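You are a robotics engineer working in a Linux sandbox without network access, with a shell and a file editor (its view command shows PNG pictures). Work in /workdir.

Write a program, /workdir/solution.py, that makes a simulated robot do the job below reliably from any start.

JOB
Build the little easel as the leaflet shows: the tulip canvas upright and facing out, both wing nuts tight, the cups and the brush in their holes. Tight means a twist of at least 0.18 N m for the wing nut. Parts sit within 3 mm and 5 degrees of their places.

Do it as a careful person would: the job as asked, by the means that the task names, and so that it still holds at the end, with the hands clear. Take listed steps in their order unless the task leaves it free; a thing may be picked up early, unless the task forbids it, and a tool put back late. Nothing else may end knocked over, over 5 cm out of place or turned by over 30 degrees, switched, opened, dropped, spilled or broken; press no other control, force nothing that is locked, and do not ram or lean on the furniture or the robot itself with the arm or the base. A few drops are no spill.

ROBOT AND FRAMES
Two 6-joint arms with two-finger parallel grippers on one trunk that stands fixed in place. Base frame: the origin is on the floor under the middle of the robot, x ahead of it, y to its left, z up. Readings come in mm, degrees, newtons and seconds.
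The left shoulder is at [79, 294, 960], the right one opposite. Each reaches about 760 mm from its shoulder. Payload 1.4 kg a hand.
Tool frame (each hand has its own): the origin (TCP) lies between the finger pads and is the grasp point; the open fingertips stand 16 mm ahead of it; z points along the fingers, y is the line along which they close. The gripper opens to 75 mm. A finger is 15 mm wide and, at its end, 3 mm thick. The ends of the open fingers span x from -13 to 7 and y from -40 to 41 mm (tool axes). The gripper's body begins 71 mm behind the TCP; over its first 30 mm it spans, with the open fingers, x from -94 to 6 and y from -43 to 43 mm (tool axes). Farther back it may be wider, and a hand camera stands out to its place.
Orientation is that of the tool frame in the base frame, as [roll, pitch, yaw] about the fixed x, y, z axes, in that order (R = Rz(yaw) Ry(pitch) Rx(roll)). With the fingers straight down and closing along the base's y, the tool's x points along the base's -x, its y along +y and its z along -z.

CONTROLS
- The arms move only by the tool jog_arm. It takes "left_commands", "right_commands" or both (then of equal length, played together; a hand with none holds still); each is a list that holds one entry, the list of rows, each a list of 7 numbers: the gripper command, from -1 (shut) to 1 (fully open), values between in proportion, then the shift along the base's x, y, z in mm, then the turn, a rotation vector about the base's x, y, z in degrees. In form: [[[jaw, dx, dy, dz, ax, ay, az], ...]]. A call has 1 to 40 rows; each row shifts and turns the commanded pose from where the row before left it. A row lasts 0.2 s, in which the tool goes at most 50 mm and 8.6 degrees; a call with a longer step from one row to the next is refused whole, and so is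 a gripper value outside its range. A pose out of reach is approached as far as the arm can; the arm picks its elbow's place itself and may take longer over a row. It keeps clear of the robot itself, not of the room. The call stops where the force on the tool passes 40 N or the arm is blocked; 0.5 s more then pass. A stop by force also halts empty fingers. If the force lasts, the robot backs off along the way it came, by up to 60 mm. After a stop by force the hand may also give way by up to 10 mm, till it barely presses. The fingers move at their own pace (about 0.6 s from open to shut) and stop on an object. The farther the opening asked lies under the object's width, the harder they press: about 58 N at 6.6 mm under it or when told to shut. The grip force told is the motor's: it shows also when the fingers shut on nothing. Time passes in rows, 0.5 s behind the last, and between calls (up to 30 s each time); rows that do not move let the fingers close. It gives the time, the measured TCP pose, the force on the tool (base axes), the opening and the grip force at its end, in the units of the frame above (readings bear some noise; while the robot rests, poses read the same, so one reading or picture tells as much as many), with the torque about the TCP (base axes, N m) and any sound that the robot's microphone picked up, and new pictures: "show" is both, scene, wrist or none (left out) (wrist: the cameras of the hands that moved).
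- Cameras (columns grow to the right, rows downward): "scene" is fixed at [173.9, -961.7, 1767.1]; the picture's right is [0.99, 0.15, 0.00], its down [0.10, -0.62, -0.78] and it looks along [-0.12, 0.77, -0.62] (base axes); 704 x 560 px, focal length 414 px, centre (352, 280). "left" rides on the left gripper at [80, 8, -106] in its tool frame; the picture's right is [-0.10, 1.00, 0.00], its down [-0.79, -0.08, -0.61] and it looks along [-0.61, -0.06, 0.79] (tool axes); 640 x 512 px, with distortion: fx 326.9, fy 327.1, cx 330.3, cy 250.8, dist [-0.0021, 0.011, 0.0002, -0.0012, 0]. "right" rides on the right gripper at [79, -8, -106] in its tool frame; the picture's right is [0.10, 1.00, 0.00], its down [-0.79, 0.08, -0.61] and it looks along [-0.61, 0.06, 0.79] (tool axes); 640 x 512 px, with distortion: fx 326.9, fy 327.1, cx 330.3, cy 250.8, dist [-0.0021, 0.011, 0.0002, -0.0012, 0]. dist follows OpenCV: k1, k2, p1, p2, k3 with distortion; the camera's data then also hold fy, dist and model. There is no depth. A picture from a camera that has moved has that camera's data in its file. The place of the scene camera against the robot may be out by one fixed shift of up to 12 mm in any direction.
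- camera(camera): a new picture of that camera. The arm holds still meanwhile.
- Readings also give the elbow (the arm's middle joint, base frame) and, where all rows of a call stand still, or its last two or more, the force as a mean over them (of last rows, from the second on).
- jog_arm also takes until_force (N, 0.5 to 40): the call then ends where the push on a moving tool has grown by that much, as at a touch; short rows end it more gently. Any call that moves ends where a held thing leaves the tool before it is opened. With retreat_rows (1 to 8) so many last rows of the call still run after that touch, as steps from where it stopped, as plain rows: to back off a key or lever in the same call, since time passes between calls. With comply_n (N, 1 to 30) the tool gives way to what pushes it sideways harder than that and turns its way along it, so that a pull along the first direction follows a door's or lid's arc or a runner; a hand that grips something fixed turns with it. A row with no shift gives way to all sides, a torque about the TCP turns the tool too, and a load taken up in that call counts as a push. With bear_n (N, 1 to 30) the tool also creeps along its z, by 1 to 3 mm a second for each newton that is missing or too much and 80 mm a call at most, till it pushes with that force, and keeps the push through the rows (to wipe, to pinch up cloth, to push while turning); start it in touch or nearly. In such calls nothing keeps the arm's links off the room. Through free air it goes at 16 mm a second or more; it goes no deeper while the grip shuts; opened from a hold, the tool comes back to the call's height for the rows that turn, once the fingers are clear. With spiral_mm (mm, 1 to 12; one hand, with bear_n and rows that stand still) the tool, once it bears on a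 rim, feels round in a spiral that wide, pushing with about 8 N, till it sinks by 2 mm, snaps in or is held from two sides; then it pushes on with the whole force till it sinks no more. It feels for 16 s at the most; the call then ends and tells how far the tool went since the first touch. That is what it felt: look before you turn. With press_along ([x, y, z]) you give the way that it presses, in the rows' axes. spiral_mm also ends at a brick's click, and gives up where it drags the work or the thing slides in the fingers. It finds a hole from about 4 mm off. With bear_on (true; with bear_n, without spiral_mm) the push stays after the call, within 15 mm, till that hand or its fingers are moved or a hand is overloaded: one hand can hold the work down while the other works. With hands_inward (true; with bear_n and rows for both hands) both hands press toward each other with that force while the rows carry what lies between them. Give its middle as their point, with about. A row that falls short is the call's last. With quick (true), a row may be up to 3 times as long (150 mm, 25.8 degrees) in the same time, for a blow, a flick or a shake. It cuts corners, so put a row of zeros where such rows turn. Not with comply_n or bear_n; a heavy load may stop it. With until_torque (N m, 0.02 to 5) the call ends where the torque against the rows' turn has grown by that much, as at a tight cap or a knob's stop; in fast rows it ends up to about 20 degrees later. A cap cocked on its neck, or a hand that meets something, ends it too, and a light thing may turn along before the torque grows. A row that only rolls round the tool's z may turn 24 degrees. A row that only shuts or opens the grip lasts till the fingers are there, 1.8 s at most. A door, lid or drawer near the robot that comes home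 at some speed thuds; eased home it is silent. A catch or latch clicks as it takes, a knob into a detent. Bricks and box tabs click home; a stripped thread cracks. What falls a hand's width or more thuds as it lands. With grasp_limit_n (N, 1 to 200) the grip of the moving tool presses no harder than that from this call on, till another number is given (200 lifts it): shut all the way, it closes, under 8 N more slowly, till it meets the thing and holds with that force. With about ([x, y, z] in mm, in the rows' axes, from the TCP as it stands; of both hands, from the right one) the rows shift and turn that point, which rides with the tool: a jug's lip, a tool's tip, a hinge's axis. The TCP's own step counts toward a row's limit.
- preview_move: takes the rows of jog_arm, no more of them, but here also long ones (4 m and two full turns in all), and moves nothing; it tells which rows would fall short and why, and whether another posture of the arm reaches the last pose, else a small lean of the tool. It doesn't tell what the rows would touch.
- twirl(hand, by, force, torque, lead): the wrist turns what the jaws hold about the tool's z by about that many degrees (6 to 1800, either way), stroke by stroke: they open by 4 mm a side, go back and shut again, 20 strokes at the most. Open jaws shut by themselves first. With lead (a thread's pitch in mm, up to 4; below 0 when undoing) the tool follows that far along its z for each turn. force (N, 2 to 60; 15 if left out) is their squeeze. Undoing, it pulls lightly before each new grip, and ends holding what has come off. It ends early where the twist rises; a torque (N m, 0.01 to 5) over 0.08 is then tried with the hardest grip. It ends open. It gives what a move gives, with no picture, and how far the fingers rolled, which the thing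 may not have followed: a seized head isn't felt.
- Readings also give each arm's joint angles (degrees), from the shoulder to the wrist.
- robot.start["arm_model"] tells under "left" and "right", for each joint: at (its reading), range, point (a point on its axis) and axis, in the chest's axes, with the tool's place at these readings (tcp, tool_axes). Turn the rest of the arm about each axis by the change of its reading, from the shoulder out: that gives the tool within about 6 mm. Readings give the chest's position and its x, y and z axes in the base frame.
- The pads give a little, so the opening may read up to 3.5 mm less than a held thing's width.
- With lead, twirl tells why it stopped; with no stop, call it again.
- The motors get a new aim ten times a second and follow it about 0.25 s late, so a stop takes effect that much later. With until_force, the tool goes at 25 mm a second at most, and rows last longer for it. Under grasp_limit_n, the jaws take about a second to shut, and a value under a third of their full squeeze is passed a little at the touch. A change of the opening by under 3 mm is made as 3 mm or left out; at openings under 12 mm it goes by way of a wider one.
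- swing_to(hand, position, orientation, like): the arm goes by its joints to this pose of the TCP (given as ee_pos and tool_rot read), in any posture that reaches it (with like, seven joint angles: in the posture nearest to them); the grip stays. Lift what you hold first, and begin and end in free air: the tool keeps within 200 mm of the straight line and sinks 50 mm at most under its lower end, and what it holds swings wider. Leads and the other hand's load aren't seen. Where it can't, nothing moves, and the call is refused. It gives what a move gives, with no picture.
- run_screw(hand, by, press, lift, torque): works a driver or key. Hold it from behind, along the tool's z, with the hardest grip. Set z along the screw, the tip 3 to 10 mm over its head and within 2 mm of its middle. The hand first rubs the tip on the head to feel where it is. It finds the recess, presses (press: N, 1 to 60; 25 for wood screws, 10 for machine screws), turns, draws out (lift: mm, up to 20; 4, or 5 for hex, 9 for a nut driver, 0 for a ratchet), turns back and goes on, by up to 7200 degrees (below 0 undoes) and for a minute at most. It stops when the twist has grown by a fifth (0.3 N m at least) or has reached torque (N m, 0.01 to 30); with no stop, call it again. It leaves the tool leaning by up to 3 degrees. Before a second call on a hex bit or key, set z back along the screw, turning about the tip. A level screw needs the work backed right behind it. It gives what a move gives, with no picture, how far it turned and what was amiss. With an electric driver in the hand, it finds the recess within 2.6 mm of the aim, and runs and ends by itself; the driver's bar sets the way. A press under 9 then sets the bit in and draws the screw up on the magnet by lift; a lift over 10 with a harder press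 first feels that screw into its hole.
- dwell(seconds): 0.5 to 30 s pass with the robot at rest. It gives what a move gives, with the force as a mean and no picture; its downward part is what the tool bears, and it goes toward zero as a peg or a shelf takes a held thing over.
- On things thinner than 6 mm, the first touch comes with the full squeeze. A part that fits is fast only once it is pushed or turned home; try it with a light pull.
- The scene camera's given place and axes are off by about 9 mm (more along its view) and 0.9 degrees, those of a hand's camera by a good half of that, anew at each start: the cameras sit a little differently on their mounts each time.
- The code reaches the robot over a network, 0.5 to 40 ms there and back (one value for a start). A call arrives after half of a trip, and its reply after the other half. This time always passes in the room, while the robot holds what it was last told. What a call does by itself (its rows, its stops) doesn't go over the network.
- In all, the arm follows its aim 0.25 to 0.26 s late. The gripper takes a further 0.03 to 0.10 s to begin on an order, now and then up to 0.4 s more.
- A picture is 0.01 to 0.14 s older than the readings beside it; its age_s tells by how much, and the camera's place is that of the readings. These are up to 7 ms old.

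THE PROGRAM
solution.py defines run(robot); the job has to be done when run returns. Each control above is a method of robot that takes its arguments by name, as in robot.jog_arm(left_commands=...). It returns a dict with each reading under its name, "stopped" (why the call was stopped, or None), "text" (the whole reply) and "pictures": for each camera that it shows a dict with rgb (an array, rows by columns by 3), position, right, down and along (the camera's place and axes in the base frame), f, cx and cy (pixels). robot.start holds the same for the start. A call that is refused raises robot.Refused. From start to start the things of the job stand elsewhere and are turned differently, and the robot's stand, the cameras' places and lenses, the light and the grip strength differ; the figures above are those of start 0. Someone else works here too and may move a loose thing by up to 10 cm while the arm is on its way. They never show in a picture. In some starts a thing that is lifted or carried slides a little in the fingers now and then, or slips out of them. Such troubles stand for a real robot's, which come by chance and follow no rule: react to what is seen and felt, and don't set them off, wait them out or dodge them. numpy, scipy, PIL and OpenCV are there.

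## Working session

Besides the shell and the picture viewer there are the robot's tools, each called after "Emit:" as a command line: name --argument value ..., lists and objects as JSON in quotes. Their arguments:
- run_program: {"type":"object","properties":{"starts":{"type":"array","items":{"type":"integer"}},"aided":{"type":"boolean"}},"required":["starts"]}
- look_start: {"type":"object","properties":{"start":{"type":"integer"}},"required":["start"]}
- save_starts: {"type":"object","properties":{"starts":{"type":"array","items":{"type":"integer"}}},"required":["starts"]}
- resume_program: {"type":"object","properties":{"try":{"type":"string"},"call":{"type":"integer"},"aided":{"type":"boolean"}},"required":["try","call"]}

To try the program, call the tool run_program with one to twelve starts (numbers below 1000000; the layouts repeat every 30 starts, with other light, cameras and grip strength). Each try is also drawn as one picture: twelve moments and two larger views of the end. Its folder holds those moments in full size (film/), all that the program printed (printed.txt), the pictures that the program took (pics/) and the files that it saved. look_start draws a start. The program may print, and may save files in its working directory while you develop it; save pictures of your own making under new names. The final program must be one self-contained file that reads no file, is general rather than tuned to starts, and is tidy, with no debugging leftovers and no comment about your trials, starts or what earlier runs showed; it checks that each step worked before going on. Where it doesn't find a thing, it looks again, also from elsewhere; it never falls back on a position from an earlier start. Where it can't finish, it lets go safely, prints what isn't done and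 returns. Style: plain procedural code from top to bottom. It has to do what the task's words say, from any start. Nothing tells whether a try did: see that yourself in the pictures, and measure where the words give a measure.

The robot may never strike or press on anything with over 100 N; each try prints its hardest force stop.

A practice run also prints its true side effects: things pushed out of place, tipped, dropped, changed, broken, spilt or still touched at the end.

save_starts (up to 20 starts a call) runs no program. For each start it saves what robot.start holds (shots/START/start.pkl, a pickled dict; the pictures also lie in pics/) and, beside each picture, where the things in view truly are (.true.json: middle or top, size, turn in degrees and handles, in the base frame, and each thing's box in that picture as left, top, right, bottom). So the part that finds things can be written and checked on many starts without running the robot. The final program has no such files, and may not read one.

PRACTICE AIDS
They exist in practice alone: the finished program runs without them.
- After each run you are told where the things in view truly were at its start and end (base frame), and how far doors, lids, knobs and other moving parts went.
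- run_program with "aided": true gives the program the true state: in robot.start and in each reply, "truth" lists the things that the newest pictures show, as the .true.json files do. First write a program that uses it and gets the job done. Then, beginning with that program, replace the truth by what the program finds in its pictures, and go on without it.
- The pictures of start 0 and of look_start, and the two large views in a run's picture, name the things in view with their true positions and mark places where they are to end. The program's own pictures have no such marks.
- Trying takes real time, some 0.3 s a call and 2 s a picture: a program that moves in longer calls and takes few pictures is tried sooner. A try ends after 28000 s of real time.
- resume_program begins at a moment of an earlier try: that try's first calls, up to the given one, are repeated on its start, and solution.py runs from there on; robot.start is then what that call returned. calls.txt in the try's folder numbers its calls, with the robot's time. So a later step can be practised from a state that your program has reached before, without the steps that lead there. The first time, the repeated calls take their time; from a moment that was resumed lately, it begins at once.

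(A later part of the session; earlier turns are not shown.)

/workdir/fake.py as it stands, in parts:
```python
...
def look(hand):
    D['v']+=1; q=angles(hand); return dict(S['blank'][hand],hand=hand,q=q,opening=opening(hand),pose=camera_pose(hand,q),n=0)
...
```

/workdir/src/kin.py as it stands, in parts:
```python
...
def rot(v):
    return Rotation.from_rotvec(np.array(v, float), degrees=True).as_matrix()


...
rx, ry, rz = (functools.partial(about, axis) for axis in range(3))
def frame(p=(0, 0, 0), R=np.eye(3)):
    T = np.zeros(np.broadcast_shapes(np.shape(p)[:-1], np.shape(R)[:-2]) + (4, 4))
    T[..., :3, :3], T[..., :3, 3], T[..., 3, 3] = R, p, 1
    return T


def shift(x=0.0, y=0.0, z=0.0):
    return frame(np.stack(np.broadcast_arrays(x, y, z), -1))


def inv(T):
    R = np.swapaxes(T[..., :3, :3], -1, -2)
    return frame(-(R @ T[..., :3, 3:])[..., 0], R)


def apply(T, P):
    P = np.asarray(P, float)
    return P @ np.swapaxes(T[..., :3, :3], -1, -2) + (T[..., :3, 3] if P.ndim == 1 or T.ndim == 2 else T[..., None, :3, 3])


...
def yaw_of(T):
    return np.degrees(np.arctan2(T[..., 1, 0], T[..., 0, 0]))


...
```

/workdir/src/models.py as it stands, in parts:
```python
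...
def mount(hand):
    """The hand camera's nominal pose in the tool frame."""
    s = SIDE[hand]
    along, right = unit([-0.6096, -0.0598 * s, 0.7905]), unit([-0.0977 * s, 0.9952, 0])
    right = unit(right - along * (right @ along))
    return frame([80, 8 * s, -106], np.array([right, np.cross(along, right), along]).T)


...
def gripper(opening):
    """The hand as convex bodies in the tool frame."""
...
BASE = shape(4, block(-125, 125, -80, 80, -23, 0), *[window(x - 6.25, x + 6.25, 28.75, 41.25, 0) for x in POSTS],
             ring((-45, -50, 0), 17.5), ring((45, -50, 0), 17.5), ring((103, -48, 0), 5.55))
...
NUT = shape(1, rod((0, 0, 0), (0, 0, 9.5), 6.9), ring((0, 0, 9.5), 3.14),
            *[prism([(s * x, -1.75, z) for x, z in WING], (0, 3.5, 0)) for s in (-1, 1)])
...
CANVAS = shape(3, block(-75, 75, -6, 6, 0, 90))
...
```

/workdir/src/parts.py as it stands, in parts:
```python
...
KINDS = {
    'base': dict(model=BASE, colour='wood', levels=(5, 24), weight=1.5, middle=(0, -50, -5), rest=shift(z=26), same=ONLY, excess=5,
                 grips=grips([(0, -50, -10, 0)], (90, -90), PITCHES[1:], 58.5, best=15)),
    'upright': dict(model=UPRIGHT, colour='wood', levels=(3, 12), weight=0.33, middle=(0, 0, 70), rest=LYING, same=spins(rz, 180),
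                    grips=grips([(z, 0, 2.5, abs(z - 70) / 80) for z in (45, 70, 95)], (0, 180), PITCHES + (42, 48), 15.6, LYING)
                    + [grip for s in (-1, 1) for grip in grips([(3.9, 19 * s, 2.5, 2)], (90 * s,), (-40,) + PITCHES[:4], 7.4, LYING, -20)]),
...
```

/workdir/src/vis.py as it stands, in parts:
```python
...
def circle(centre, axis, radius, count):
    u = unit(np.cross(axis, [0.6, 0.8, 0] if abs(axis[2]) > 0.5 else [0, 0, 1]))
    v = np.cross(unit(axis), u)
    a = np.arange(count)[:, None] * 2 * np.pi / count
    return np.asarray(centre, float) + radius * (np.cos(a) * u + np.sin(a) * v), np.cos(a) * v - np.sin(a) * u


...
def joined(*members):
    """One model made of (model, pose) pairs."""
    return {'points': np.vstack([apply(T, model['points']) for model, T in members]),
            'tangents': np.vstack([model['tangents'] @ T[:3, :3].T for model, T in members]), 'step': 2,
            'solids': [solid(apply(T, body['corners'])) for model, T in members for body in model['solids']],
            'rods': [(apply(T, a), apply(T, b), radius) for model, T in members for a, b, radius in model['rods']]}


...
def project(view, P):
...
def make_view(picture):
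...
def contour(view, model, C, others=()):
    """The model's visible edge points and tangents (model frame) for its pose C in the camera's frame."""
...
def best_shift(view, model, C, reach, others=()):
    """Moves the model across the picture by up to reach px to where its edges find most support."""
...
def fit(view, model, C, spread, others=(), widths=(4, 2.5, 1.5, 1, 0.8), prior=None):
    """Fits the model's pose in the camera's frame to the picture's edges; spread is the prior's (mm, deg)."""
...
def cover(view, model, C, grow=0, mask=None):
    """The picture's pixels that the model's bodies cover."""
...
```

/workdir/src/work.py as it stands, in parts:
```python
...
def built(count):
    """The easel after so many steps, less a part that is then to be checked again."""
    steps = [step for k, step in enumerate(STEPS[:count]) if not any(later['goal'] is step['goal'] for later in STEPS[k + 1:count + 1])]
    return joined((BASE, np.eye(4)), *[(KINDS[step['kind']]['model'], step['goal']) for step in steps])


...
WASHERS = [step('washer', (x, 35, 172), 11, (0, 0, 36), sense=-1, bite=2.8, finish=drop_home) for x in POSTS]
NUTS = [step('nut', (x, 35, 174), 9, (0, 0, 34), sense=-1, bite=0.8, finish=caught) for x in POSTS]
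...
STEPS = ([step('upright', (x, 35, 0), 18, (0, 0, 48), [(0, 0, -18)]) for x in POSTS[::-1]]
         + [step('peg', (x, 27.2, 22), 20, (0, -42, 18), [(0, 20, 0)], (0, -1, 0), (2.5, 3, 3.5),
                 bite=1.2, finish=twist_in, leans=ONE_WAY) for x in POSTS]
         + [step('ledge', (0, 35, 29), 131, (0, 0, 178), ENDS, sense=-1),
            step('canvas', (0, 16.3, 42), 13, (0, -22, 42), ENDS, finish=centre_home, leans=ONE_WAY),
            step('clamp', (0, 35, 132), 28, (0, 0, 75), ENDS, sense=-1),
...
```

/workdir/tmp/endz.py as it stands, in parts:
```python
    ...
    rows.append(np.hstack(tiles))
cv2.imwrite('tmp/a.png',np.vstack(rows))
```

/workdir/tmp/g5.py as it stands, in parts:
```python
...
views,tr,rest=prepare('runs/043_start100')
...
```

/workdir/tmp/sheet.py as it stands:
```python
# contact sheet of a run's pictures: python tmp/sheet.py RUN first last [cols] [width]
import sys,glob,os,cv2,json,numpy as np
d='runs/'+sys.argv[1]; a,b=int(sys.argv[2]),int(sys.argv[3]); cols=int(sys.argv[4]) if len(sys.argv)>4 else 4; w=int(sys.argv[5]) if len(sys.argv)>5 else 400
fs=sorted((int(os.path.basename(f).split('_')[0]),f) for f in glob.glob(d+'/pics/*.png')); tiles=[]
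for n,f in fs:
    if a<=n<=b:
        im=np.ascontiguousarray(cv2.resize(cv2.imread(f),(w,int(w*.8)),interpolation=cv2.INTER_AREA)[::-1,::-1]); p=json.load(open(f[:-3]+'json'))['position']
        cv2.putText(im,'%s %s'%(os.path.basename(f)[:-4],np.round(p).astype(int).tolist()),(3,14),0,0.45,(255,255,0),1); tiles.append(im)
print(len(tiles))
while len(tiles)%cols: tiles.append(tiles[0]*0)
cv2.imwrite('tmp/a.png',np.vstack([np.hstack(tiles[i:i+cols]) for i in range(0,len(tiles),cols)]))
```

```bash
cd /workdir; export OMP_NUM_THREADS=1; cat > tmp/t190.py <<'E'
exec(open('/workdir/fake.py').read().split('def look(hand)')[0])
ENDP={390:(430,20,-84),391:(416,-23,-95),392:(404,74,-89),393:(414,-31,-95),396:(402,66,-92),399:(412,-17,-98),401:(385,76,-91),403:(453,-55,-94),405:(395,89,-84),406:(396,19,-95)}
def files(s): return [(n,f) for n,f in sorted((int(os.path.basename(f).split('_')[0]),f) for f in glob.glob('runs/059_start%d/pics/*.png'%s)) if n>0]
def campose(f):
    j=json.load(open(f[:-3]+'json')); u,_,vt=np.linalg.svd(np.array([j['right'],j['down'],j['along']]).T); return frame(j['position'],u@vt),j
def load(f,width=75):
    P,j=campose(f); v=make_view(dict(j,rgb=cv2.imread(f)[:,:,::-1].copy())); hand='left' if 'left' in f else 'right'
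    v.update(hand=hand,pose=P); v['blocked']=cover(v,gripper(width),inv(mount(hand)),5); return v
def Wof(s): x,y,a=ENDP[s]; return shift(x,y,766)@rz(a)
def big(v,model,C):
    r=fit(v,model,best_shift(v,model,C,45),[15,15,15,4,4,4],(),(8,6,4,2.5,1.5,1,0.8)); return fit(v,model,r['C'],[5,5,5,2,2,2],(),(2.5,1.5,1,0.8))
if __name__=='__main__':
  for s in map(int,sys.argv[1:]):
    W=Wof(s); out=[]; fs=files(s); E=built(8); rest=dict(joined((BASE,np.eye(4)),*[(KINDS[st['kind']]['model'],st['goal']) for st in STEPS[:8] if st['kind']!='canvas']))
    for n,f in fs[-95:]:
        P,j=campose(f); e=apply(inv(W),P[:3,3]); c=apply(inv(P)@W,(0,16,87))
        if e[1]>-110 or abs(e[0])>0.9*-e[1] or c[2]<100 or abs(c[0]/c[2])>0.6 or not -0.7<c[1]/c[2]<0.1 or e[2]>260: continue
        v=load(f); r=big(v,E,inv(P)@W)
        if r['support']<0.6: continue
        a=fit(v,rest,r['C'],[3,3,3,1,1,1],[(CANVAS,r['C']@STEPS[5]['goal'])],(2,1.5,1,0.8))
        b=max((fit(v,CANVAS,a['C']@shift(x)@STEPS[5]['goal'],[3,0.5,0.3,0.2,0.2,0.2],[(rest,a['C'])],(3,2,1.5,1,0.8)) for x in (-3,0,3)),key=lambda r:r['support'])
        out.append('%d: %.1f (%.2f,%d)'%(n,(inv(a['C'])@b['C'])[0,3],b['support'],b['count']))
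        if len(out)>7: break
    print(s,*out,flush=True)
E
timeout 500 python tmp/t190.py 399 403 392 406
```

```text
399 1115: 2.9 (0.81,79) 1119: 2.9 (0.84,79) 1134: 2.8 (0.79,79)
403
392 1089: 0.7 (0.46,29)
406 1123: 1.4 (0.83,78) 1126: 1.4 (0.83,78)
```

```bash
cd /workdir; export OMP_NUM_THREADS=1; cat > tmp/t191.py <<'E'
exec(open('/workdir/tmp/t190.py').read().split("if __name__")[0])
TOP=joined(*[(KINDS[st['kind']]['model'],st['goal']) for st in STEPS[6:10]])
tiles=[]
for s in map(int,sys.argv[1:]):
    W=Wof(s); fs=files(s); ns=[n for n,f in fs]
    # last pair before a run of single pictures of the nut
    last=[k for k in range(len(fs)-150,len(fs)-14) if ns[k+1]==ns[k]+1 and ns[k+2]-ns[k+1] in (6,7,8,9) and ns[k]-ns[k-1] in (4,5,6) and ns[k-1]==ns[k-2]+1 and campose(fs[k][1])[0][2,3]>950]
    for k in last:
        f=fs[k][1]; P=campose(f)[0]; v=load(f,14); tcp=apply(inv(W)@P@inv(mount(v['hand'])),(0,0,10))
        if tcp[2]<172: continue
        st=NUTS[int(tcp[0]>0)]; r=big(v,TOP,inv(P)@W); wash=WASHERS[int(tcp[0]>0)]['goal']
        cands=[]
        yaw=yaw_of(inv(W)@P@inv(mount(v['hand']))@rx(180))
        T=inv(W)@P@inv(mount(v['hand'])); yaw=np.degrees(np.arctan2(T[1,1],T[0,1]))+90
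        for z in (4,7,10):
            C=r['C']@shift(z=z)@st['goal']@rz(yaw); cands.append(fit(v,NUT,best_shift(v,NUT,C,6),[1.5,1.5,3,3,3,3],(),(3,2,1.5,1,0.8)))
        b=max(cands,key=lambda r:r['support']); X=inv(r['C']@st['goal'])@b['C']
        uv=project(v,apply(r['C']@st['goal'],(0,0,7))[None])[0]; z=apply(r['C']@st['goal'],(0,0,7))[2]; rr=int(20*327/z); im=cv2.copyMakeBorder(cv2.imread(f),rr,rr,rr,rr,0)
        t=np.ascontiguousarray(cv2.resize(im[int(uv[1]):int(uv[1])+2*rr,int(uv[0]):int(uv[0])+2*rr],(220,220),interpolation=cv2.INTER_CUBIC)[::-1,::-1]); cv2.putText(t,'%d %d'%(s,ns[k]),(3,14),0,0.5,(255,255,0),1); tiles.append(t)
        print(s,ns[k],v['hand'][0],'top %.2f nut %.2f'%(r['support'],b['support']),X[:3,3].round(1),'tilt',np.degrees(X[:2,2]).round(1),'pitch %.0f'%np.degrees(np.arccos(-T[2,2])),flush=True)
while len(tiles)%7: tiles.append(tiles[0]*0)
cv2.imwrite('tmp/a.png',np.vstack([np.hstack(tiles[i:i+7]) for i in range(0,len(tiles),7)]))
E
timeout 500 python tmp/t191.py 391 390 392 393 396 399 401 403 405 406
```

```text
391 598 r top 0.37 nut 0.28 [0.6 3.5 5.5] tilt [-0.8 -1.3] pitch 37
391 649 r top 0.39 nut 0.63 [ 0.6 -1.1 12.8] tilt [5.4 1.9] pitch 37
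391 689 r top 0.16 nut 0.16 [2.1 1.6 5.8] tilt [-0.3  1.4] pitch 39
391 880 r top 0.18 nut 0.28 [-1.1 -1.   9.5] tilt [-2.2  2.5] pitch 31
390 512 r top 0.56 nut 0.25 [ 0.5 -0.6  2.3] tilt [-0.9  0.2] pitch 39
390 545 r top 0.60 nut 0.41 [1.3 0.2 1.5] tilt [-0.8  2.4] pitch 39
390 588 l top 0.75 nut 0.89 [ 1.2 -0.1  5. ] tilt [-2.  -0.2] pitch 23
390 815 r top 0.64 nut 0.69 [-0.1  2.3  4.7] tilt [-0.8  0. ] pitch 40
392 519 r top 0.76 nut 0.34 [-0.3  1.8 10.2] tilt [-0.6 -1. ] pitch 41
392 552 r top 0.78 nut 0.30 [-0.1  1.7 10.6] tilt [0.2 0.9] pitch 42
392 774 r top 0.74 nut 0.57 [-0.6  0.9  8.7] tilt [ 1.  -2.2] pitch 35
393 499 l top 0.33 nut 0.00 [0. 0. 4.] tilt [-0.  0.] pitch 26
393 589 r top 0.58 nut 0.24 [-0.9 -3.8 10.4] tilt [-0.8 -1.3] pitch 40
393 620 r top 0.64 nut 0.25 [ 0.8 -4.5 -0.3] tilt [-1.5  0.6] pitch 22
393 651 r top 0.72 nut 0.76 [-1.2  1.5  4.6] tilt [ 0.5 -0.2] pitch 39
393 846 r top 0.61 nut 0.77 [-0.3 -0.5  2.4] tilt [-1.5  0.9] pitch 7
396 672 r top 0.36 nut 0.44 [0.  0.1 6.5] tilt [0.3 0.8] pitch 37
396 716 r top 0.63 nut 0.30 [ 0.8 -0.1  3.5] tilt [-0.6  0.5] pitch 37
396 947 l top 0.68 nut 0.76 [0.1 0.7 5.1] tilt [-0.6  0.6] pitch 41
399 534 r top 0.63 nut 0.30 [-0.1  1.2  9.1] tilt [-0.4  1.4] pitch 40
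399 582 l top 0.61 nut 0.30 [-3.5  1.6  2. ] tilt [ 1.4 -0.3] pitch 25
399 876 r top 0.65 nut 0.82 [-0.2  1.6  5.1] tilt [2.4 0.2] pitch 46
401 547 r top 0.40 nut 0.45 [-0.   0.9  3.9] tilt [ 0.2 -0. ] pitch 39
401 588 r top 0.61 nut 0.40 [-0.2  3.2 11. ] tilt [-7.9  0.7] pitch 38
403 617 r top 0.56 nut 0.21 [-1.  -2.7 12.5] tilt [-3.3  1.1] pitch 38
403 624 r top 0.47 nut 0.38 [-0.9  1.5  7.5] tilt [-5.  3.] pitch 38
403 659 r top 0.62 nut 0.42 [ 0.3 -0.6 10. ] tilt [ 0.2 -3.3] pitch 38
403 691 l top 0.71 nut 0.63 [-0.5  1.1  5.5] tilt [-0.3 -0. ] pitch 47
403 930 r top 0.67 nut 0.90 [-0.2  1.2  5.2] tilt [1.4 0.8] pitch 38
405 529 r top 0.31 nut 0.44 [-0.8 -2.7  7. ] tilt [-4.1 -0. ] pitch 40
405 563 r top 0.69 nut 0.39 [ 0.2  1.  10.8] tilt [5.7 0.5] pitch 40
405 595 r top 0.34 nut 0.69 [-0.8 -0.5  8.5] tilt [-1.2  1.3] pitch 46
405 797 r top 0.67 nut 0.76 [-0.5  1.6  5.3] tilt [1.6 0.3] pitch 38
406 598 r top 0.57 nut 0.51 [ 0.9 -1.7  6.1] tilt [0.6 0.7] pitch 43
406 628 r top 0.69 nut 0.26 [-0.5 -1.5 10.6] tilt [-0.7  3.6] pitch 25
406 674 l top 0.74 nut 0.70 [ 0.2 -0.1  5.5] tilt [ 1.1 -0. ] pitch 30
406 876 l top 0.75 nut 0.64 [-1.6  0.5  5.5] tilt [1.  0.8] pitch 39
```

View /workdir/tmp/a.png

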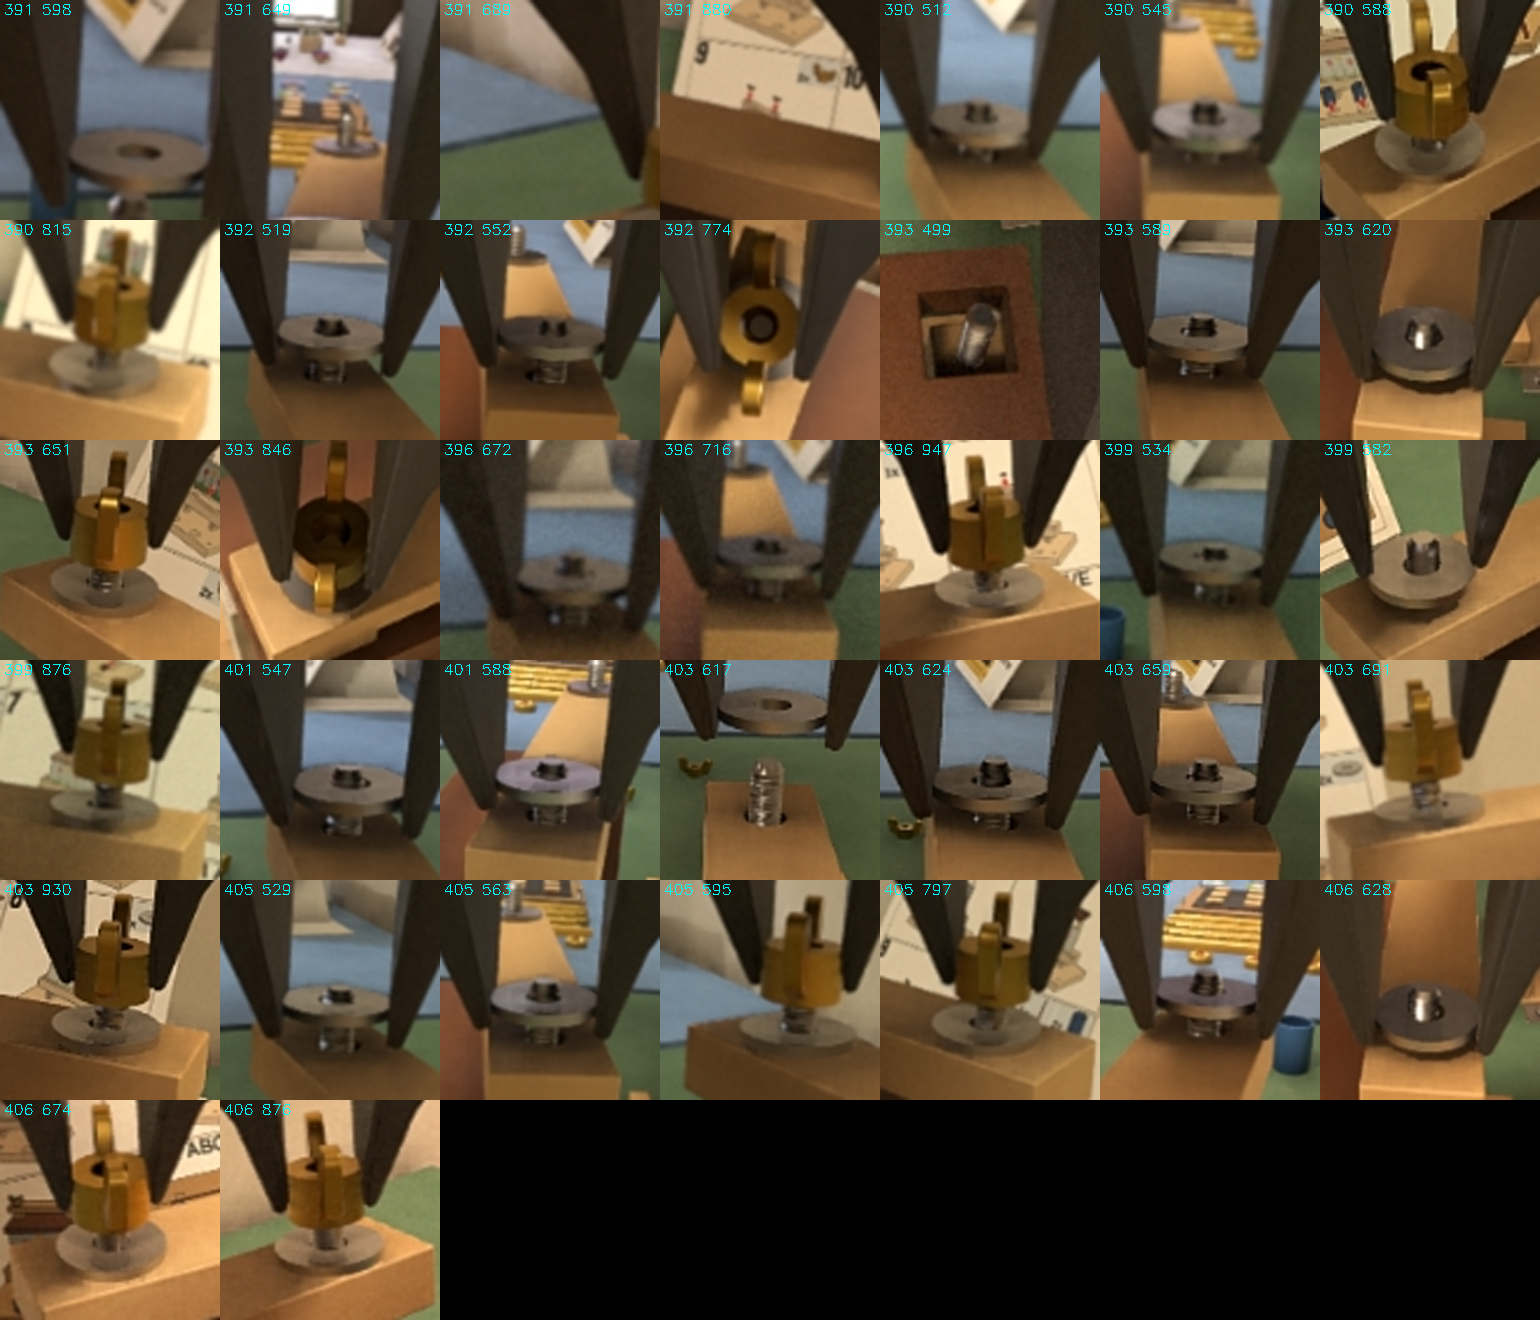

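```bash
cd /workdir; export OMP_NUM_THREADS=1; cat > tmp/t192.py <<'E'
exec(open('/workdir/tmp/t190.py').read().split("if __name__")[0])
def wide_fit(v,model,C):
    rs=[]
    for du,dv in itertools.product((-1,0,1),repeat=2):
        C0=frame(R=rot([dv*6,du*6,0]))@C; rs.append(fit(v,model,best_shift(v,model,C0,21),[15,15,15,4,4,4],(),(8,6,4,2.5,1.5,1,0.8)))
    r=max(rs,key=lambda r:r['support']*min(r['count']/100,1)); return fit(v,model,r['C'],[5,5,5,2,2,2],(),(2.5,1.5,1,0.8))
def part(n): return joined((BASE,np.eye(4)),*[(KINDS[st['kind']]['model'],st['goal']) for st in STEPS[:n] if st['kind']!='canvas'])
if __name__=='__main__':
  for a in sys.argv[1:]:
    s,lo,hi=map(int,a.split(',')); W=Wof(s); out=[]; rest=part(5)
    for n,f in files(s):
        if not lo<=n<=hi: continue
        P,j=campose(f); e=apply(inv(W),P[:3,3]); c=apply(inv(P)@W,(0,16,87))
        if c[2]<60 or abs(c[0]/c[2])>0.8 or not -0.75<c[1]/c[2]<0.4 or abs(e[1]-16)<50: continue
        v=load(f); r=wide_fit(v,built(6),inv(P)@W)
        if r['support']<0.45: continue
        a=fit(v,rest,r['C'],[3,3,3,1,1,1],[(CANVAS,r['C']@STEPS[5]['goal'])],(2,1.5,1,0.8))
        b=max((fit(v,CANVAS,a['C']@shift(x)@STEPS[5]['goal'],[3,0.5,0.3,0.2,0.2,0.2],[(rest,a['C'])],(3,2,1.5,1,0.8)) for x in (-3,0,3)),key=lambda r:r['support'])
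        if b['support']>0.5 and b['count']>40: out.append('%d%s: %.1f (%.2f %.2f,%d)'%(n,v['hand'][0],(inv(a['C'])@b['C'])[0,3],a['support'],b['support'],b['count']))
    print(s,*out,sep=' | ',flush=True)
E
timeout 550 python tmp/t192.py 399,380,640 403,440,640; python tmp/sheet.py 059_start399 395 450 6 270
```

```text
399 | 407r: -2.3 (0.69 0.76,147) | 412r: 0.3 (0.70 0.72,147) | 416r: 0.4 (0.69 0.75,147) | 421r: -0.8 (0.65 0.74,147) | 426r: -2.7 (0.67 0.77,147) | 431r: -2.3 (0.67 0.77,147) | 437r: -2.4 (0.74 0.78,147)
403 | 490l: 2.5 (0.78 0.62,115) | 494l: -0.7 (0.78 0.64,100) | 499l: -1.4 (0.79 0.58,100) | 504l: -1.0 (0.75 0.64,100) | 508l: 1.4 (0.75 0.57,116) | 515l: 1.2 (0.75 0.78,115) | 530r: 1.2 (0.87 0.91,150) | 534r: 1.1 (0.56 0.90,150) | 559l: -0.8 (0.38 0.62,130)
16
```

View /workdir/tmp/a.png

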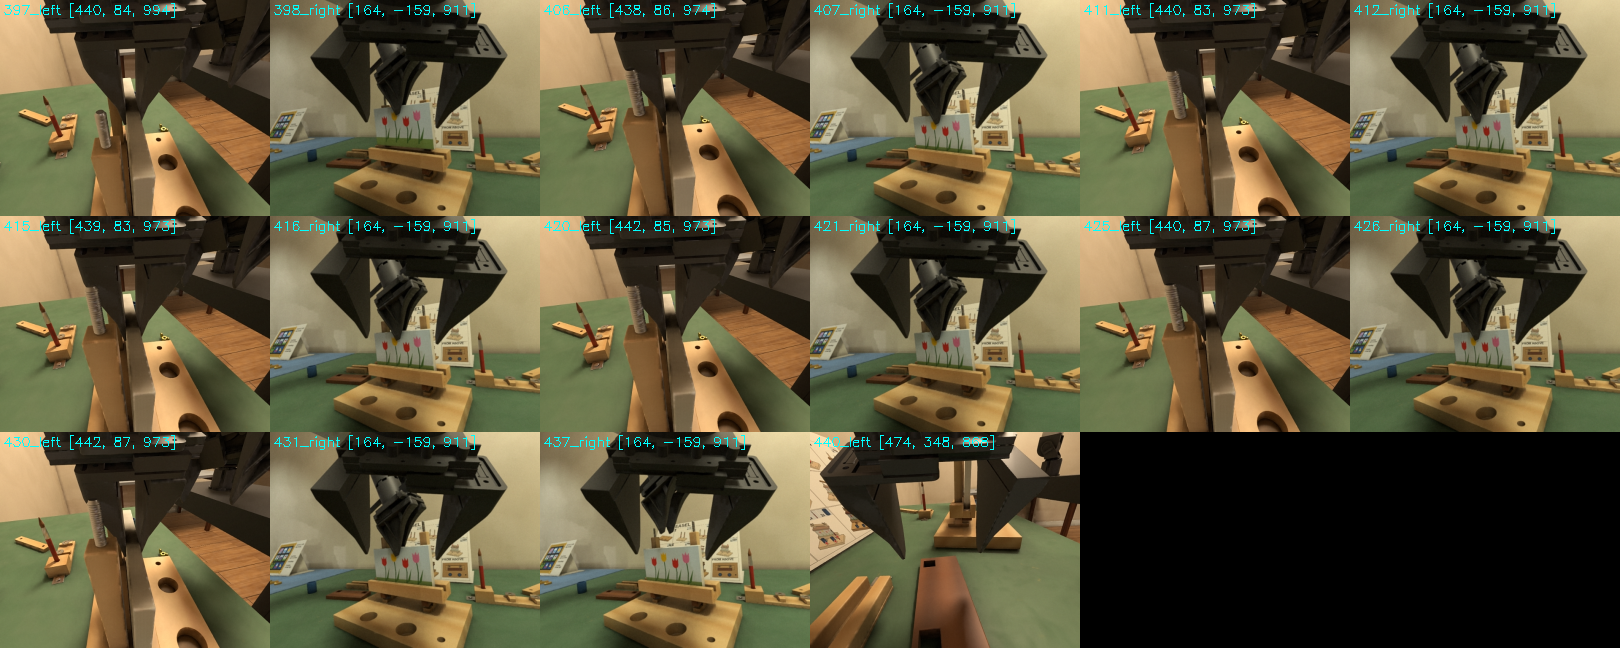

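```bash
cd /workdir; export OMP_NUM_THREADS=1; python tmp/sheet.py 059_start399 437 520 6 270; grep -h "aside\|placed canvas\|true canvas\|truth.*canvas" runs/056_start3*/log.txt | cut -c1-150 | head -70; cat tmp/fin.py | head -30
```

```text
16
[424] aside -2.17 1.97
[429] aside 1.18 2.18
[434] aside 1.46 1.74
[439] aside 1.53 2.12
[444] aside 0.07 2.02
[450]   fit placed canvas n 123 sup 0.85 [-0.94  0.47 -0.24 -1.43  0.5  -1.23]
[450] placed canvas right 0.75 123 0.85 [-0.94  0.47 -0.24] 0.74
[359] aside -0.52 2.34
[365]   fit placed canvas n 147 sup 0.85 [-0.61 -0.45  0.32  0.27  0.39 -1.2 ]
[365] placed canvas right 0.68 147 0.85 [-0.61 -0.45  0.32] 0.82
[470] aside -1.55 1.1
[474] aside 0.51 0.95
[480]   fit placed canvas n 135 sup 0.9 [-0.09 -0.34 -0.86 -1.97 -0.27 -0.75]
[480] placed canvas right 0.71 135 0.9 [-0.09 -0.34 -0.86] 0.92
[429] aside 1.63 0.89
[433] aside -0.3 0.86
[439]   fit placed canvas n 127 sup 0.84 [-0.69  0.56  0.79 -0.92  0.64 -0.26]
[439] placed canvas left 0.73 127 0.84 [-0.69  0.56  0.79] 1.19
[374] aside -2.08 1.9
[379] aside 2.14 1.27
[384] aside 1.03 1.51
[389] aside 0.18 1.11
[395]   fit placed canvas n 139 sup 0.89 [-0.39 -0.1   0.86  0.25  0.04 -0.72]
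[395] placed canvas right 0.72 139 0.89 [-0.39 -0.1   0.86] 0.94
[444] aside -0.26 1.47
[450]   fit placed canvas n 131 sup 0.77 [ 0.06  0.13  0.91 -0.76 -0.7  -0.88]
[450] placed canvas right 0.69 131 0.77 [0.06 0.13 0.91] 0.9
[531] aside -0.4 1.15
[537]   fit placed canvas n 100 sup 0.83 [-1.4   0.92  0.49  0.22 -0.18  0.66]
[537] placed canvas right 0.65 100 0.83 [-1.4   0.92  0.49] 1.72
[454] aside -1.51 2.18
[459] aside 1.8 2.43
[464] aside -0.44 2.33
[470]   fit placed canvas n 149 sup 0.85 [-0.25 -0.13  0.96  0.2   0.25 -0.72]
[470] placed canvas right 0.7 149 0.85 [-0.25 -0.13  0.96] 0.96
[482] aside -0.88 1.24
[486] aside 1.12 1.16
[489] aside -0.38 0.27
[495]   fit placed canvas n 0 sup 0.0 [-0. -0. -0. -0. -0.  0.]
[495] placed canvas right 0.0 0 0.0 [-0. -0. -0.] 0.0
[498]   fit placed canvas n 137 sup 0.79 [ 1.55  1.77  0.12 -0.13 -0.27 -0.45]
[498] placed canvas left 0.71 137 0.79 [1.55 1.77 0.12] 1.61
[413] aside -1.42 0.91
[417] aside 0.71 0.94
[422] aside 1.62 1.87
[427] aside 1.18 1.5
[431] aside -1.41 0.97
[436] aside -1.44 1.01
[441] aside 0.55 1.22
[447]   fit placed canvas n 95 sup 0.86 [-0.08  0.55  0.19  0.22 -0.01 -0.8 ]
[447] placed canvas right 0.75 95 0.86 [-0.08  0.55  0.19] 0.41
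# final true offsets in the base frame, from the last truth seen of each kind:  python tmp/fin.py 046
import sys,glob,pickle,numpy as np
GOAL={'easel upright':[(55,35,848),(-55,35,848)],'ledge peg':[(55,26,788),(-55,26,788)],'canvas ledge':[(0,24.7,807.5)],'tulip canvas':[(0,16,853)],'canvas clamp':[(0,20.4,904)],'easel crossbar':[(0,35,932)],
'washer':[(55,35,939),(-55,35,939)],'wing nut':[(55,35,948),(-55,35,948)],'dipper cup':[(45,-50,767),(-45,-50,767)],'red paintbrush':[(103,-48,811)]}
for d in sorted(glob.glob('runs/%s_start*'%sys.argv[1])):
    last={}
    with open(d+'/views.pk','rb') as f:
        while f.peek(1):
            v=pickle.load(f); tr=v['truth'] or []; b=[t for t in tr if t['name']=='easel base']
            if not b: continue
            a=np.radians(b[0]['yaw']); R=np.array([[np.cos(a),np.sin(a),0],[-np.sin(a),np.cos(a),0],[0,0,1]])
            for t in tr:
                for k,g in enumerate(GOAL.get(t['name'],[])):
                    off=R@(np.array(t['centre'])-[*b[0]['centre'][:2],0])-g
                    if np.linalg.norm(off)<30: last[t['name'].split()[-1][:5]+str(k)]=(off,(t['yaw']-b[0]['yaw']+180)%360-180,t['tilt'])
    print(d[5:],len(last),' '.join('%s%s y%.0f t%.0f'%(n,o.round(1),y,t) for n,(o,y,t) in last.items() if np.linalg.norm(o)>1.9 or t>3 or n=='canva0' and abs(y)>4))
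```

View /workdir/tmp/a.png

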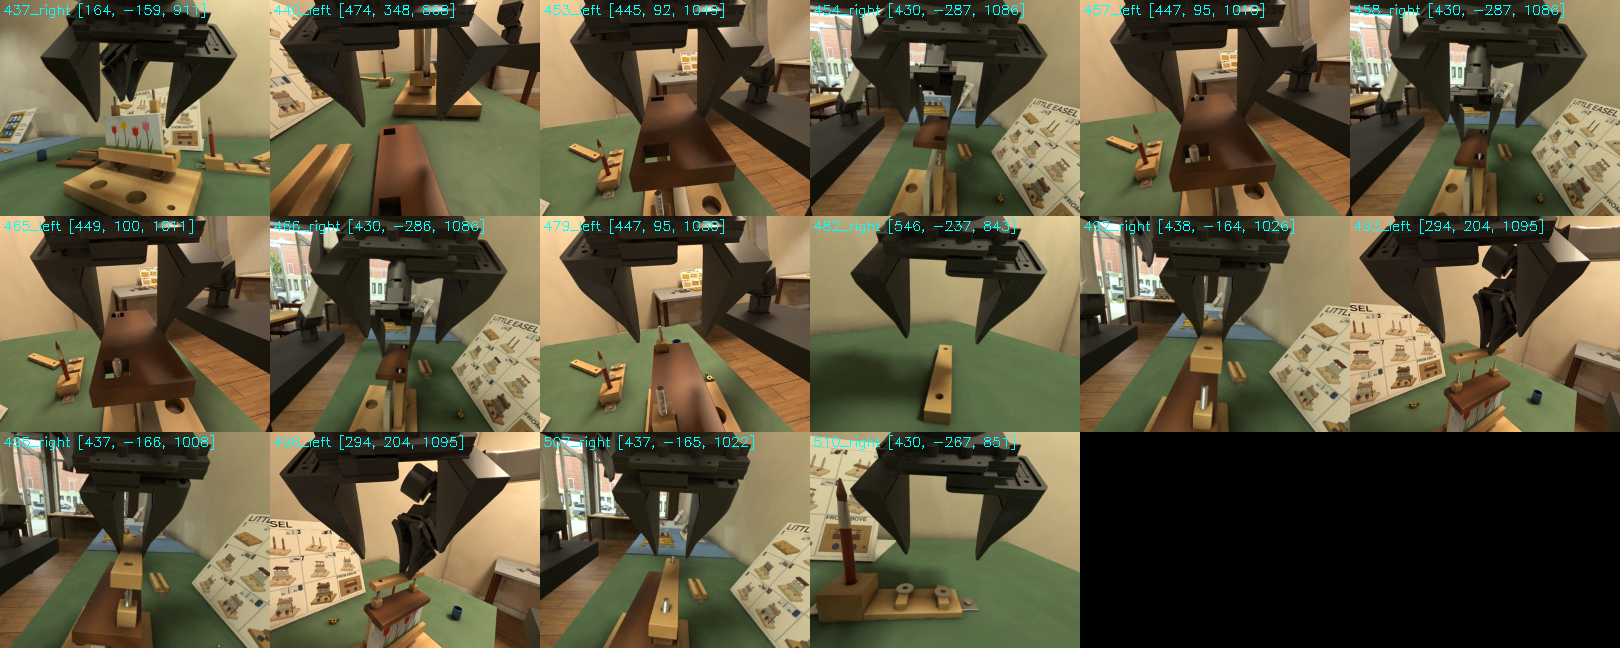

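```bash
cd /workdir; export OMP_NUM_THREADS=1; cat > tmp/t193.py <<'E'
import sys,glob,pickle,re,os,numpy as np
for d in sorted(glob.glob('runs/05[0-6]_start*'))+sorted(glob.glob('runs/04[6-9]_start*')):
    if not os.path.exists(d+'/views.pk'): continue
    L=open(d+'/log.txt').read()
    pl=re.findall(r'\[(\d+)\] placed canvas \w+ \S+ \S+ \S+ \[ *(\S+)',L); cl=re.findall(r'\[(\d+)\] === FIT (crossbar|washer|nut|cup)',L); asd=re.findall(r'\[(\d+)\] aside (\S+)',L)
    if not pl or not asd: continue
    tr={}
    with open(d+'/views.pk','rb') as f:
        while f.peek(1):
            v=pickle.load(f); t={x['name']:x for x in v['truth'] or []}
            if 'easel base' in t and 'tulip canvas' in t:
                b=t['easel base']; a=np.radians(b['yaw']); o=np.array(t['tulip canvas']['centre'])-b['centre']; tr[v['n']]=(o[0]*np.cos(a)+o[1]*np.sin(a),t['tulip canvas']['tilt'])
    if not tr: continue
    def at(n,back=0):
        ks=[k for k in tr if (k<=n if back else k>=n)]; return '%5.1f'%tr[max(ks) if back else min(ks)][0] if ks else '  -  '
    first={}
    for n,k in cl: first.setdefault(k,int(n))
    print(d[5:],'est %5s true%s t%.1f| placed est %5s true'%(asd[-1][1],at(int(asd[-1][0]),1),tr[max([k for k in tr if k<=int(asd[-1][0])] or [min(tr)])][1],pl[-1][1]),at(int(pl[-1][0]),1),'|',*['%s%s'%(k[:2],at(n)) for k,n in first.items()],'end',at(9999,1))
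E
python tmp/t193.py
```

```text
050_start221 est   0.4 true  0.3 t0.0| placed est  0.37 true   0.3 | cr  0.3 wa  0.3 nu  0.3 cu  0.2 end   0.3
050_start227 est -0.37 true -2.5 t0.0| placed est -0.49 true  -2.5 | cr -1.5 wa -1.5 nu -1.5 cu -1.5 end  -1.5
050_start230 est -0.41 true -1.7 t0.0| placed est -1.31 true  -1.7 | cr -0.7 wa -0.7 nu -0.7 cu -1.6 end  -1.6
050_start231 est -0.38 true -1.9 t1.0| placed est -0.77 true  -1.9 | cr -0.9 wa -0.9 nu -0.9 cu -0.9 end  -0.9
050_start238 est  -0.8 true  0.8 t0.0| placed est -0.37 true   1.1 | cr  1.1 wa  1.1 nu  1.1 cu  0.2 end   0.2
050_start239 est  0.77 true  0.4 t1.0| placed est  0.33 true   0.4 | cr  1.2 wa  1.2 nu  1.2 cu  0.1 end   0.1
050_start240 est -0.16 true -0.6 t1.0| placed est -0.05 true  -0.6 | cr  0.4 wa -0.6 nu -0.6 cu -0.6 end  -0.6
050_start245 est   0.6 true  1.4 t1.0| placed est  0.82 true   1.1 | cr  1.1 wa  1.1 nu  0.1 cu  1.1 end   1.1
050_start248 est  1.14 true  0.2 t1.0| placed est  0.49 true   0.2 | cr  0.2 wa  1.2 nu  1.2 cu  0.2 end   1.2
051_start241 est -0.55 true -1.0 t1.0| placed est -1.36 true  -1.0 | cr -0.0 wa -0.0 nu -0.0 cu -1.3 end  -1.3
051_start246 est -0.58 true -2.6 t1.0| placed est  -0.4 true  -2.6 | cr -1.6 wa -1.6 nu -1.6 cu -1.6 end  -1.6
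051_start256 est  0.41 true -1.7 t0.0| placed est -0.23 true  -1.7 | cr -0.7 wa -0.7 nu -0.7 cu -0.7 end  -0.7
051_start258 est  0.18 true -1.9 t0.0| placed est -0.72 true  -1.9 | cr -1.0 wa -1.0 nu -1.0 cu -1.0 end  -1.0
051_start262 est -0.12 true -0.3 t0.0| placed est -0.62 true  -0.3 | cr -0.3 wa -0.3 nu -0.3 cu -0.3 end  -0.3
051_start266 est  0.03 true -1.2 t1.0| placed est -2.26 true  -1.2 | cr -1.2 wa -1.0 nu -1.0 cu -1.0 end  -1.0
051_start267 est -0.44 true -1.4 t0.0| placed est -0.35 true  -1.1 | cr -1.1 wa -1.1 nu -1.1 cu -1.1 end  -1.1
051_start275 est  0.32 true -0.2 t1.0| placed est -0.16 true  -0.2 | cr -0.2 wa -0.2 nu -0.2 cu -1.4 end  -0.8
051_start280 est -1.16 true -0.1 t1.0| placed est -0.41 true  -0.1 | cr -1.4 wa -0.4 nu -1.4 cu -1.4 end  -1.4
053_start282 est -0.17 true -1.4 t1.0| placed est -0.08 true  -1.4 | cr -1.4 wa -1.3 nu -1.4 cu -2.4 end  -2.4
053_start283 est  0.26 true -1.2 t2.0| placed est -0.16 true  -1.2 | cr -1.2 wa -1.2 nu -1.2 cu -1.2 end  -1.2
053_start284 est -0.59 true -0.7 t1.0| placed est -1.37 true  -0.7 | cr  0.3 wa  0.3 nu  0.3 cu  0.3 end   0.3
053_start289 est -0.41 true -2.0 t0.0| placed est -0.29 true  -2.0 | cr -2.0 wa -2.0 nu -2.0 cu -2.0 end  -2.0
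053_start294 est  0.63 true  0.2 t0.0| placed est -0.19 true   0.2 | cr  1.2 wa  1.2 nu  1.2 cu  1.4 end   1.2
053_start302 est  0.02 true  0.3 t1.0| placed est -0.04 true   0.3 | cr  0.3 wa  0.3 nu  0.3 cu -1.7 end  -0.7
053_start303 est -0.32 true -0.0 t1.0| placed est  0.07 true  -0.0 | cr -0.0 wa -0.0 nu -0.0 cu -1.1 end  -1.1
053_start304 est -0.42 true -1.0 t1.0| placed est -1.12 true  -1.0 | cr -1.0 wa -1.0 nu -1.0 cu  0.0 end   0.0
053_start307 est  0.54 true  0.0 t1.0| placed est  0.03 true   0.0 | cr  0.0 wa  0.0 nu  0.0 cu  0.0 end   0.0
054_start304 est -0.56 true -1.0 t0.0| placed est  -0.7 true  -1.0 | end  -1.0
055_start311 est  0.61 true  0.7 t1.0| placed est  0.37 true   0.7 | cr  0.7 wa -0.3 nu -0.3 cu -0.3 end  -0.3
055_start315 est  0.48 true -0.3 t0.0| placed est  0.17 true  -0.3 | cr  0.7 wa -0.4 nu -0.4 cu -1.3 end  -1.3
055_start318 est -0.33 true -1.0 t0.0| placed est -0.61 true  -1.0 | cr -1.0 wa -1.0 end  -1.0
055_start321 est -0.48 true -2.6 t1.0| placed est -1.21 true  -2.6 | cr -1.7 wa -1.7 nu -1.7 cu -1.6 end  -1.6
055_start323 est -0.53 true -1.7 t0.0| placed est  -0.7 true  -2.1 | cr -1.1 wa -0.8 nu -0.8 cu -0.8 end  -0.8
055_start325 est -0.53 true -2.5 t1.0| placed est -1.17 true  -2.6 | cr -1.6 wa -0.6 nu -0.6 cu -0.7 end  -0.7
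055_start326 est   0.4 true  0.7 t0.0| placed est  0.67 true   0.9 | cr -0.0 wa -0.0 nu -0.0 cu -0.0 end  -0.0
055_start329 est -0.75 true -2.0 t0.0| placed est  -1.1 true  -2.0 | cr -1.1 wa -1.1 nu -0.1 cu -1.1 end  -1.1
055_start330 est -0.61 true -1.7 t0.0| placed est -0.84 true  -1.7 | cr -0.8 wa -0.8 nu -0.7 cu -0.9 end  -0.9
055_start339 est  0.59 true -1.5 t0.0| placed est -0.83 true  -1.5 | cr -2.5 wa -2.5 nu -2.5 cu -2.5 end  -2.5
056_start331 est  0.07 true -0.1 t1.0| placed est -0.94 true  -0.2 | cr  0.9 wa  0.9 nu  0.9 cu  0.9 end   0.9
056_start332 est -0.52 true -0.3 t0.0| placed est -0.61 true  -0.3 | cr -0.3 wa -0.3 nu -0.3 cu -1.3 end  -1.3
056_start336 est  0.51 true  0.3 t1.0| placed est -0.09 true   0.3 | cr  1.3 wa  1.3 nu  1.3 cu  0.3 end   0.3
056_start343 est  -0.3 true  0.5 t0.0| placed est -0.69 true   0.5 | cr  1.4 wa  1.4 nu  1.4 cu  0.6 end   0.6
056_start346 est  0.18 true -0.1 t0.0| placed est -0.39 true  -0.0 | cr -0.0 wa -0.0 nu -0.0 cu -0.0 end  -1.0
056_start347 est -0.26 true -0.5 t0.0| placed est  0.06 true  -0.5 | cr  0.2 wa  0.2 nu  0.2 cu  0.8 end   0.8
056_start348 est  -0.4 true -2.8 t0.0| placed est  -1.4 true  -2.8 | cr -2.5 wa -2.5 nu -2.8 cu -2.8 end  -2.8
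056_start352 est -0.44 true -0.0 t0.0| placed est -0.25 true  -0.0 | cr -0.0 wa -0.0 nu -0.0 cu -1.0 end  -0.0
056_start357 est -0.38 true  1.4 t0.0| placed est  1.55 true   1.4 | cr  2.6 wa  1.6 nu  1.6 cu  2.3 end   2.3
056_start359 est  0.55 true  0.2 t0.0| placed est -0.08 true   0.2 | cr  0.2 wa  0.2 nu -0.8 cu -0.8 end  -0.8
046_start158 est  0.49 true  0.9 t0.0| placed est -1.82 true   0.9 | cr  1.1 wa  2.0 nu  2.0 cu  1.9 end   1.9
046_start160 est  0.65 true  0.0 t1.0| placed est -0.27 true   0.0 | cr  0.0 wa  0.0 nu  0.0 end  20.5
046_start161 est  0.07 true  1.7 t1.0| placed est  0.35 true   0.7 | cr  0.7 wa  0.7 nu  0.7 cu  0.7 end   0.7
046_start167 est -0.61 true -0.8 t0.0| placed est  0.22 true  -1.8 | cr -0.8 wa -0.8 nu -0.8 cu  0.4 end   0.4
046_start170 est -0.02 true  0.0 t1.0| placed est  1.45 true   2.0 | cr  3.0 wa  3.0 nu  3.0 cu  3.0 end   3.0
046_start173 est  0.91 true  0.3 t1.0| placed est -0.02 true   0.3 | cr  2.3 wa  1.3 nu  1.3 cu  1.3 end   1.3
046_start176 est   0.8 true  1.4 t1.0| placed est  0.66 true   1.4 | cr  1.6 wa  1.6 nu  1.6 cu  1.6 end   1.6
046_start178 est -0.48 true -1.3 t1.0| placed est -0.79 true  -1.3 | cr -0.3 wa -0.3 nu -0.3 cu -0.3 end  -0.3
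046_start179 est -0.91 true -0.6 t1.0| placed est -0.11 true  -0.6 | cr  0.4 wa  0.4 nu  0.4 cu  0.4 end   0.4
047_start181 est -0.03 true  0.5 t0.0| placed est  -0.3 true   0.5 | cr  1.4 wa  1.4 nu  1.4 cu  0.3 end   0.3
047_start182 est -0.23 true  0.0 t1.0| placed est -0.31 true   0.0 | cr  1.0 wa  1.0 nu  1.0 cu  0.0 end   0.0
047_start183 est -0.61 true -0.3 t1.0| placed est -0.72 true  -0.3 | cr -0.3 wa -0.3 nu  0.7 cu  0.6 end   0.7
047_start185 est  0.91 true  1.4 t1.0| placed est  0.86 true   1.4 | cr  2.7 wa  2.7 nu  2.3 cu  2.3 end   2.7
047_start186 est -0.36 true -0.6 t0.0| placed est   -0. true  -0.6 | cr -0.5 wa  0.5 nu  0.4 cu -0.6 end  -0.6
047_start190 est  -0.3 true -0.8 t0.0| placed est -0.77 true  -0.5 | cr  0.4 wa -0.5 nu -0.8 end  -0.8
047_start195 est  0.05 true -0.6 t0.0| placed est  -0.2 true  -0.6 | cr -0.7 wa -0.7 nu -0.7 cu -0.6 end  -0.6
047_start196 est -0.12 true -0.3 t0.0| placed est -0.51 true  -0.3 | cr  1.7 wa  0.7 nu  0.7 cu  0.6 end   0.7
047_start197 est  0.25 true  0.1 t0.0| placed est -0.06 true   0.1 | cr  1.0 wa  1.4 nu  1.4 cu  2.3 end   2.3
049_start192 est  0.72 true  0.7 t1.0| placed est  -0.2 true   0.7 | cr -0.3 wa -0.3 nu -0.3 cu  0.7 end   0.6
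049_start194 est   0.5 true  0.0 t1.0| placed est  0.44 true   0.0 | cr  0.0 wa  0.0 nu  0.0 cu -0.3 end  -0.3
049_start199 est -0.13 true -1.3 t1.0| placed est -0.07 true  -1.3 | cr -1.3 wa -1.3 nu -1.3 cu -1.3 end  -1.3
049_start200 est  0.12 true -0.3 t1.0| placed est -1.24 true  -0.3 | cr -0.2 wa -0.2 nu -0.2 cu -0.3 end  -0.3
049_start208 est  0.25 true -2.1 t0.0| placed est -0.42 true  -1.2 | cr -1.2 wa -1.2 nu -1.2 cu -1.4 end  -1.2
049_start213 est -0.46 true  0.5 t1.0| placed est -0.13 true   0.4 | cr  0.4 wa  0.4 nu  0.4 cu  0.4 end   0.4
049_start215 est -0.09 true -1.1 t0.0| placed est -0.16 true  -1.1 | cr  0.2 wa -0.2 nu -0.2 cu -1.1 end  -1.4
049_start217 est -0.08 true  0.3 t0.0| placed est -0.41 true   0.3 | cr -0.7 wa -0.7 nu -0.7 cu -1.0 end   0.0
049_start218 est  0.32 true -0.6 t1.0| placed est -0.59 true  -0.6 | cr  0.3 wa  0.3 nu  0.3 cu -0.6 end  -0.8
```

```bash
cd /workdir; export OMP_NUM_THREADS=1; cat > tmp/t194.py <<'E'
exec(open('/workdir/tmp/t192.py').read().rsplit("if __name__",1)[0])
s=399; W=Wof(s); F=dict(files(s)); tiles=[]
for n,k in ((437,6),(496,7),(1119,8)):
    f=F[n]; v=load(f); P=v['pose']; rest=part(k); r=wide_fit(v,built(k),inv(P)@W)
    a=fit(v,rest,r['C'],[3,3,3,1,1,1],[(CANVAS,r['C']@STEPS[5]['goal'])],(2,1.5,1,0.8))
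    rs=[fit(v,CANVAS,a['C']@shift(x)@STEPS[5]['goal'],[3,0.5,0.3,0.2,0.2,0.2],[(rest,a['C'])],(1.5,1,0.8)) for x in (-3,-1.5,0,1.5,3)]
    print(n,a['support'],a['count'],[(round((inv(a['C'])@b['C'])[0,3],1),round(b['support'],2)) for b in rs])
    Z=5; im=cv2.resize(cv2.imread(f),None,fx=Z,fy=Z,interpolation=cv2.INTER_CUBIC)
    for model,C,oth,col in ((rest,a['C'],[(CANVAS,a['C']@STEPS[5]['goal'])],(0,255,255)),(CANVAS,a['C']@shift(-2.4)@STEPS[5]['goal'],[(rest,a['C'])],(255,0,0)),(CANVAS,a['C']@shift(2.8)@STEPS[5]['goal'],[(rest,a['C'])],(0,0,255))):
        pts=contour(v,model,C,oth)[0]
        if len(pts):
            for u in project(v,apply(C,pts)): cv2.circle(im,tuple(int(c) for c in (u+0.5)*Z),1,col,-1)
    u=(project(v,apply(a['C'],(0,0,50))[None])[0]*Z).astype(int); im=cv2.copyMakeBorder(im,900,900,900,900,0); h=900 if n>1000 else 700
    tiles.append(np.ascontiguousarray(cv2.resize(im[900+u[1]-h*5//7:900+u[1]+h*5//7,900+u[0]-h:900+u[0]+h],(1400,1000),interpolation=cv2.INTER_AREA)[::-1,::-1]))
cv2.imwrite('tmp/a.png',tiles[0]); cv2.imwrite('tmp/b.png',tiles[1])
E
python tmp/t194.py
```

```text
437 0.7429067 729 [(np.float64(-2.5), np.float32(0.77)), (np.float64(-2.4), np.float32(0.77)), (np.float64(-2.4), np.float32(0.77)), (np.float64(2.5), np.float32(0.57)), (np.float64(2.5), np.float32(0.57))]
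496 0.82414806 383 [(np.float64(-4.0), np.float32(0.27)), (np.float64(2.3), np.float32(0.82)), (np.float64(2.4), np.float32(0.8)), (np.float64(2.4), np.float32(0.8)), (np.float64(2.5), np.float32(0.8))]
1119 0.7012293 630 [(np.float64(-1.5), np.float32(0.17)), (np.float64(0.3), np.float32(0.7)), (np.float64(0.3), np.float32(0.69)), (np.float64(0.3), np.float32(0.69)), (np.float64(2.9), np.float32(0.83))]
```

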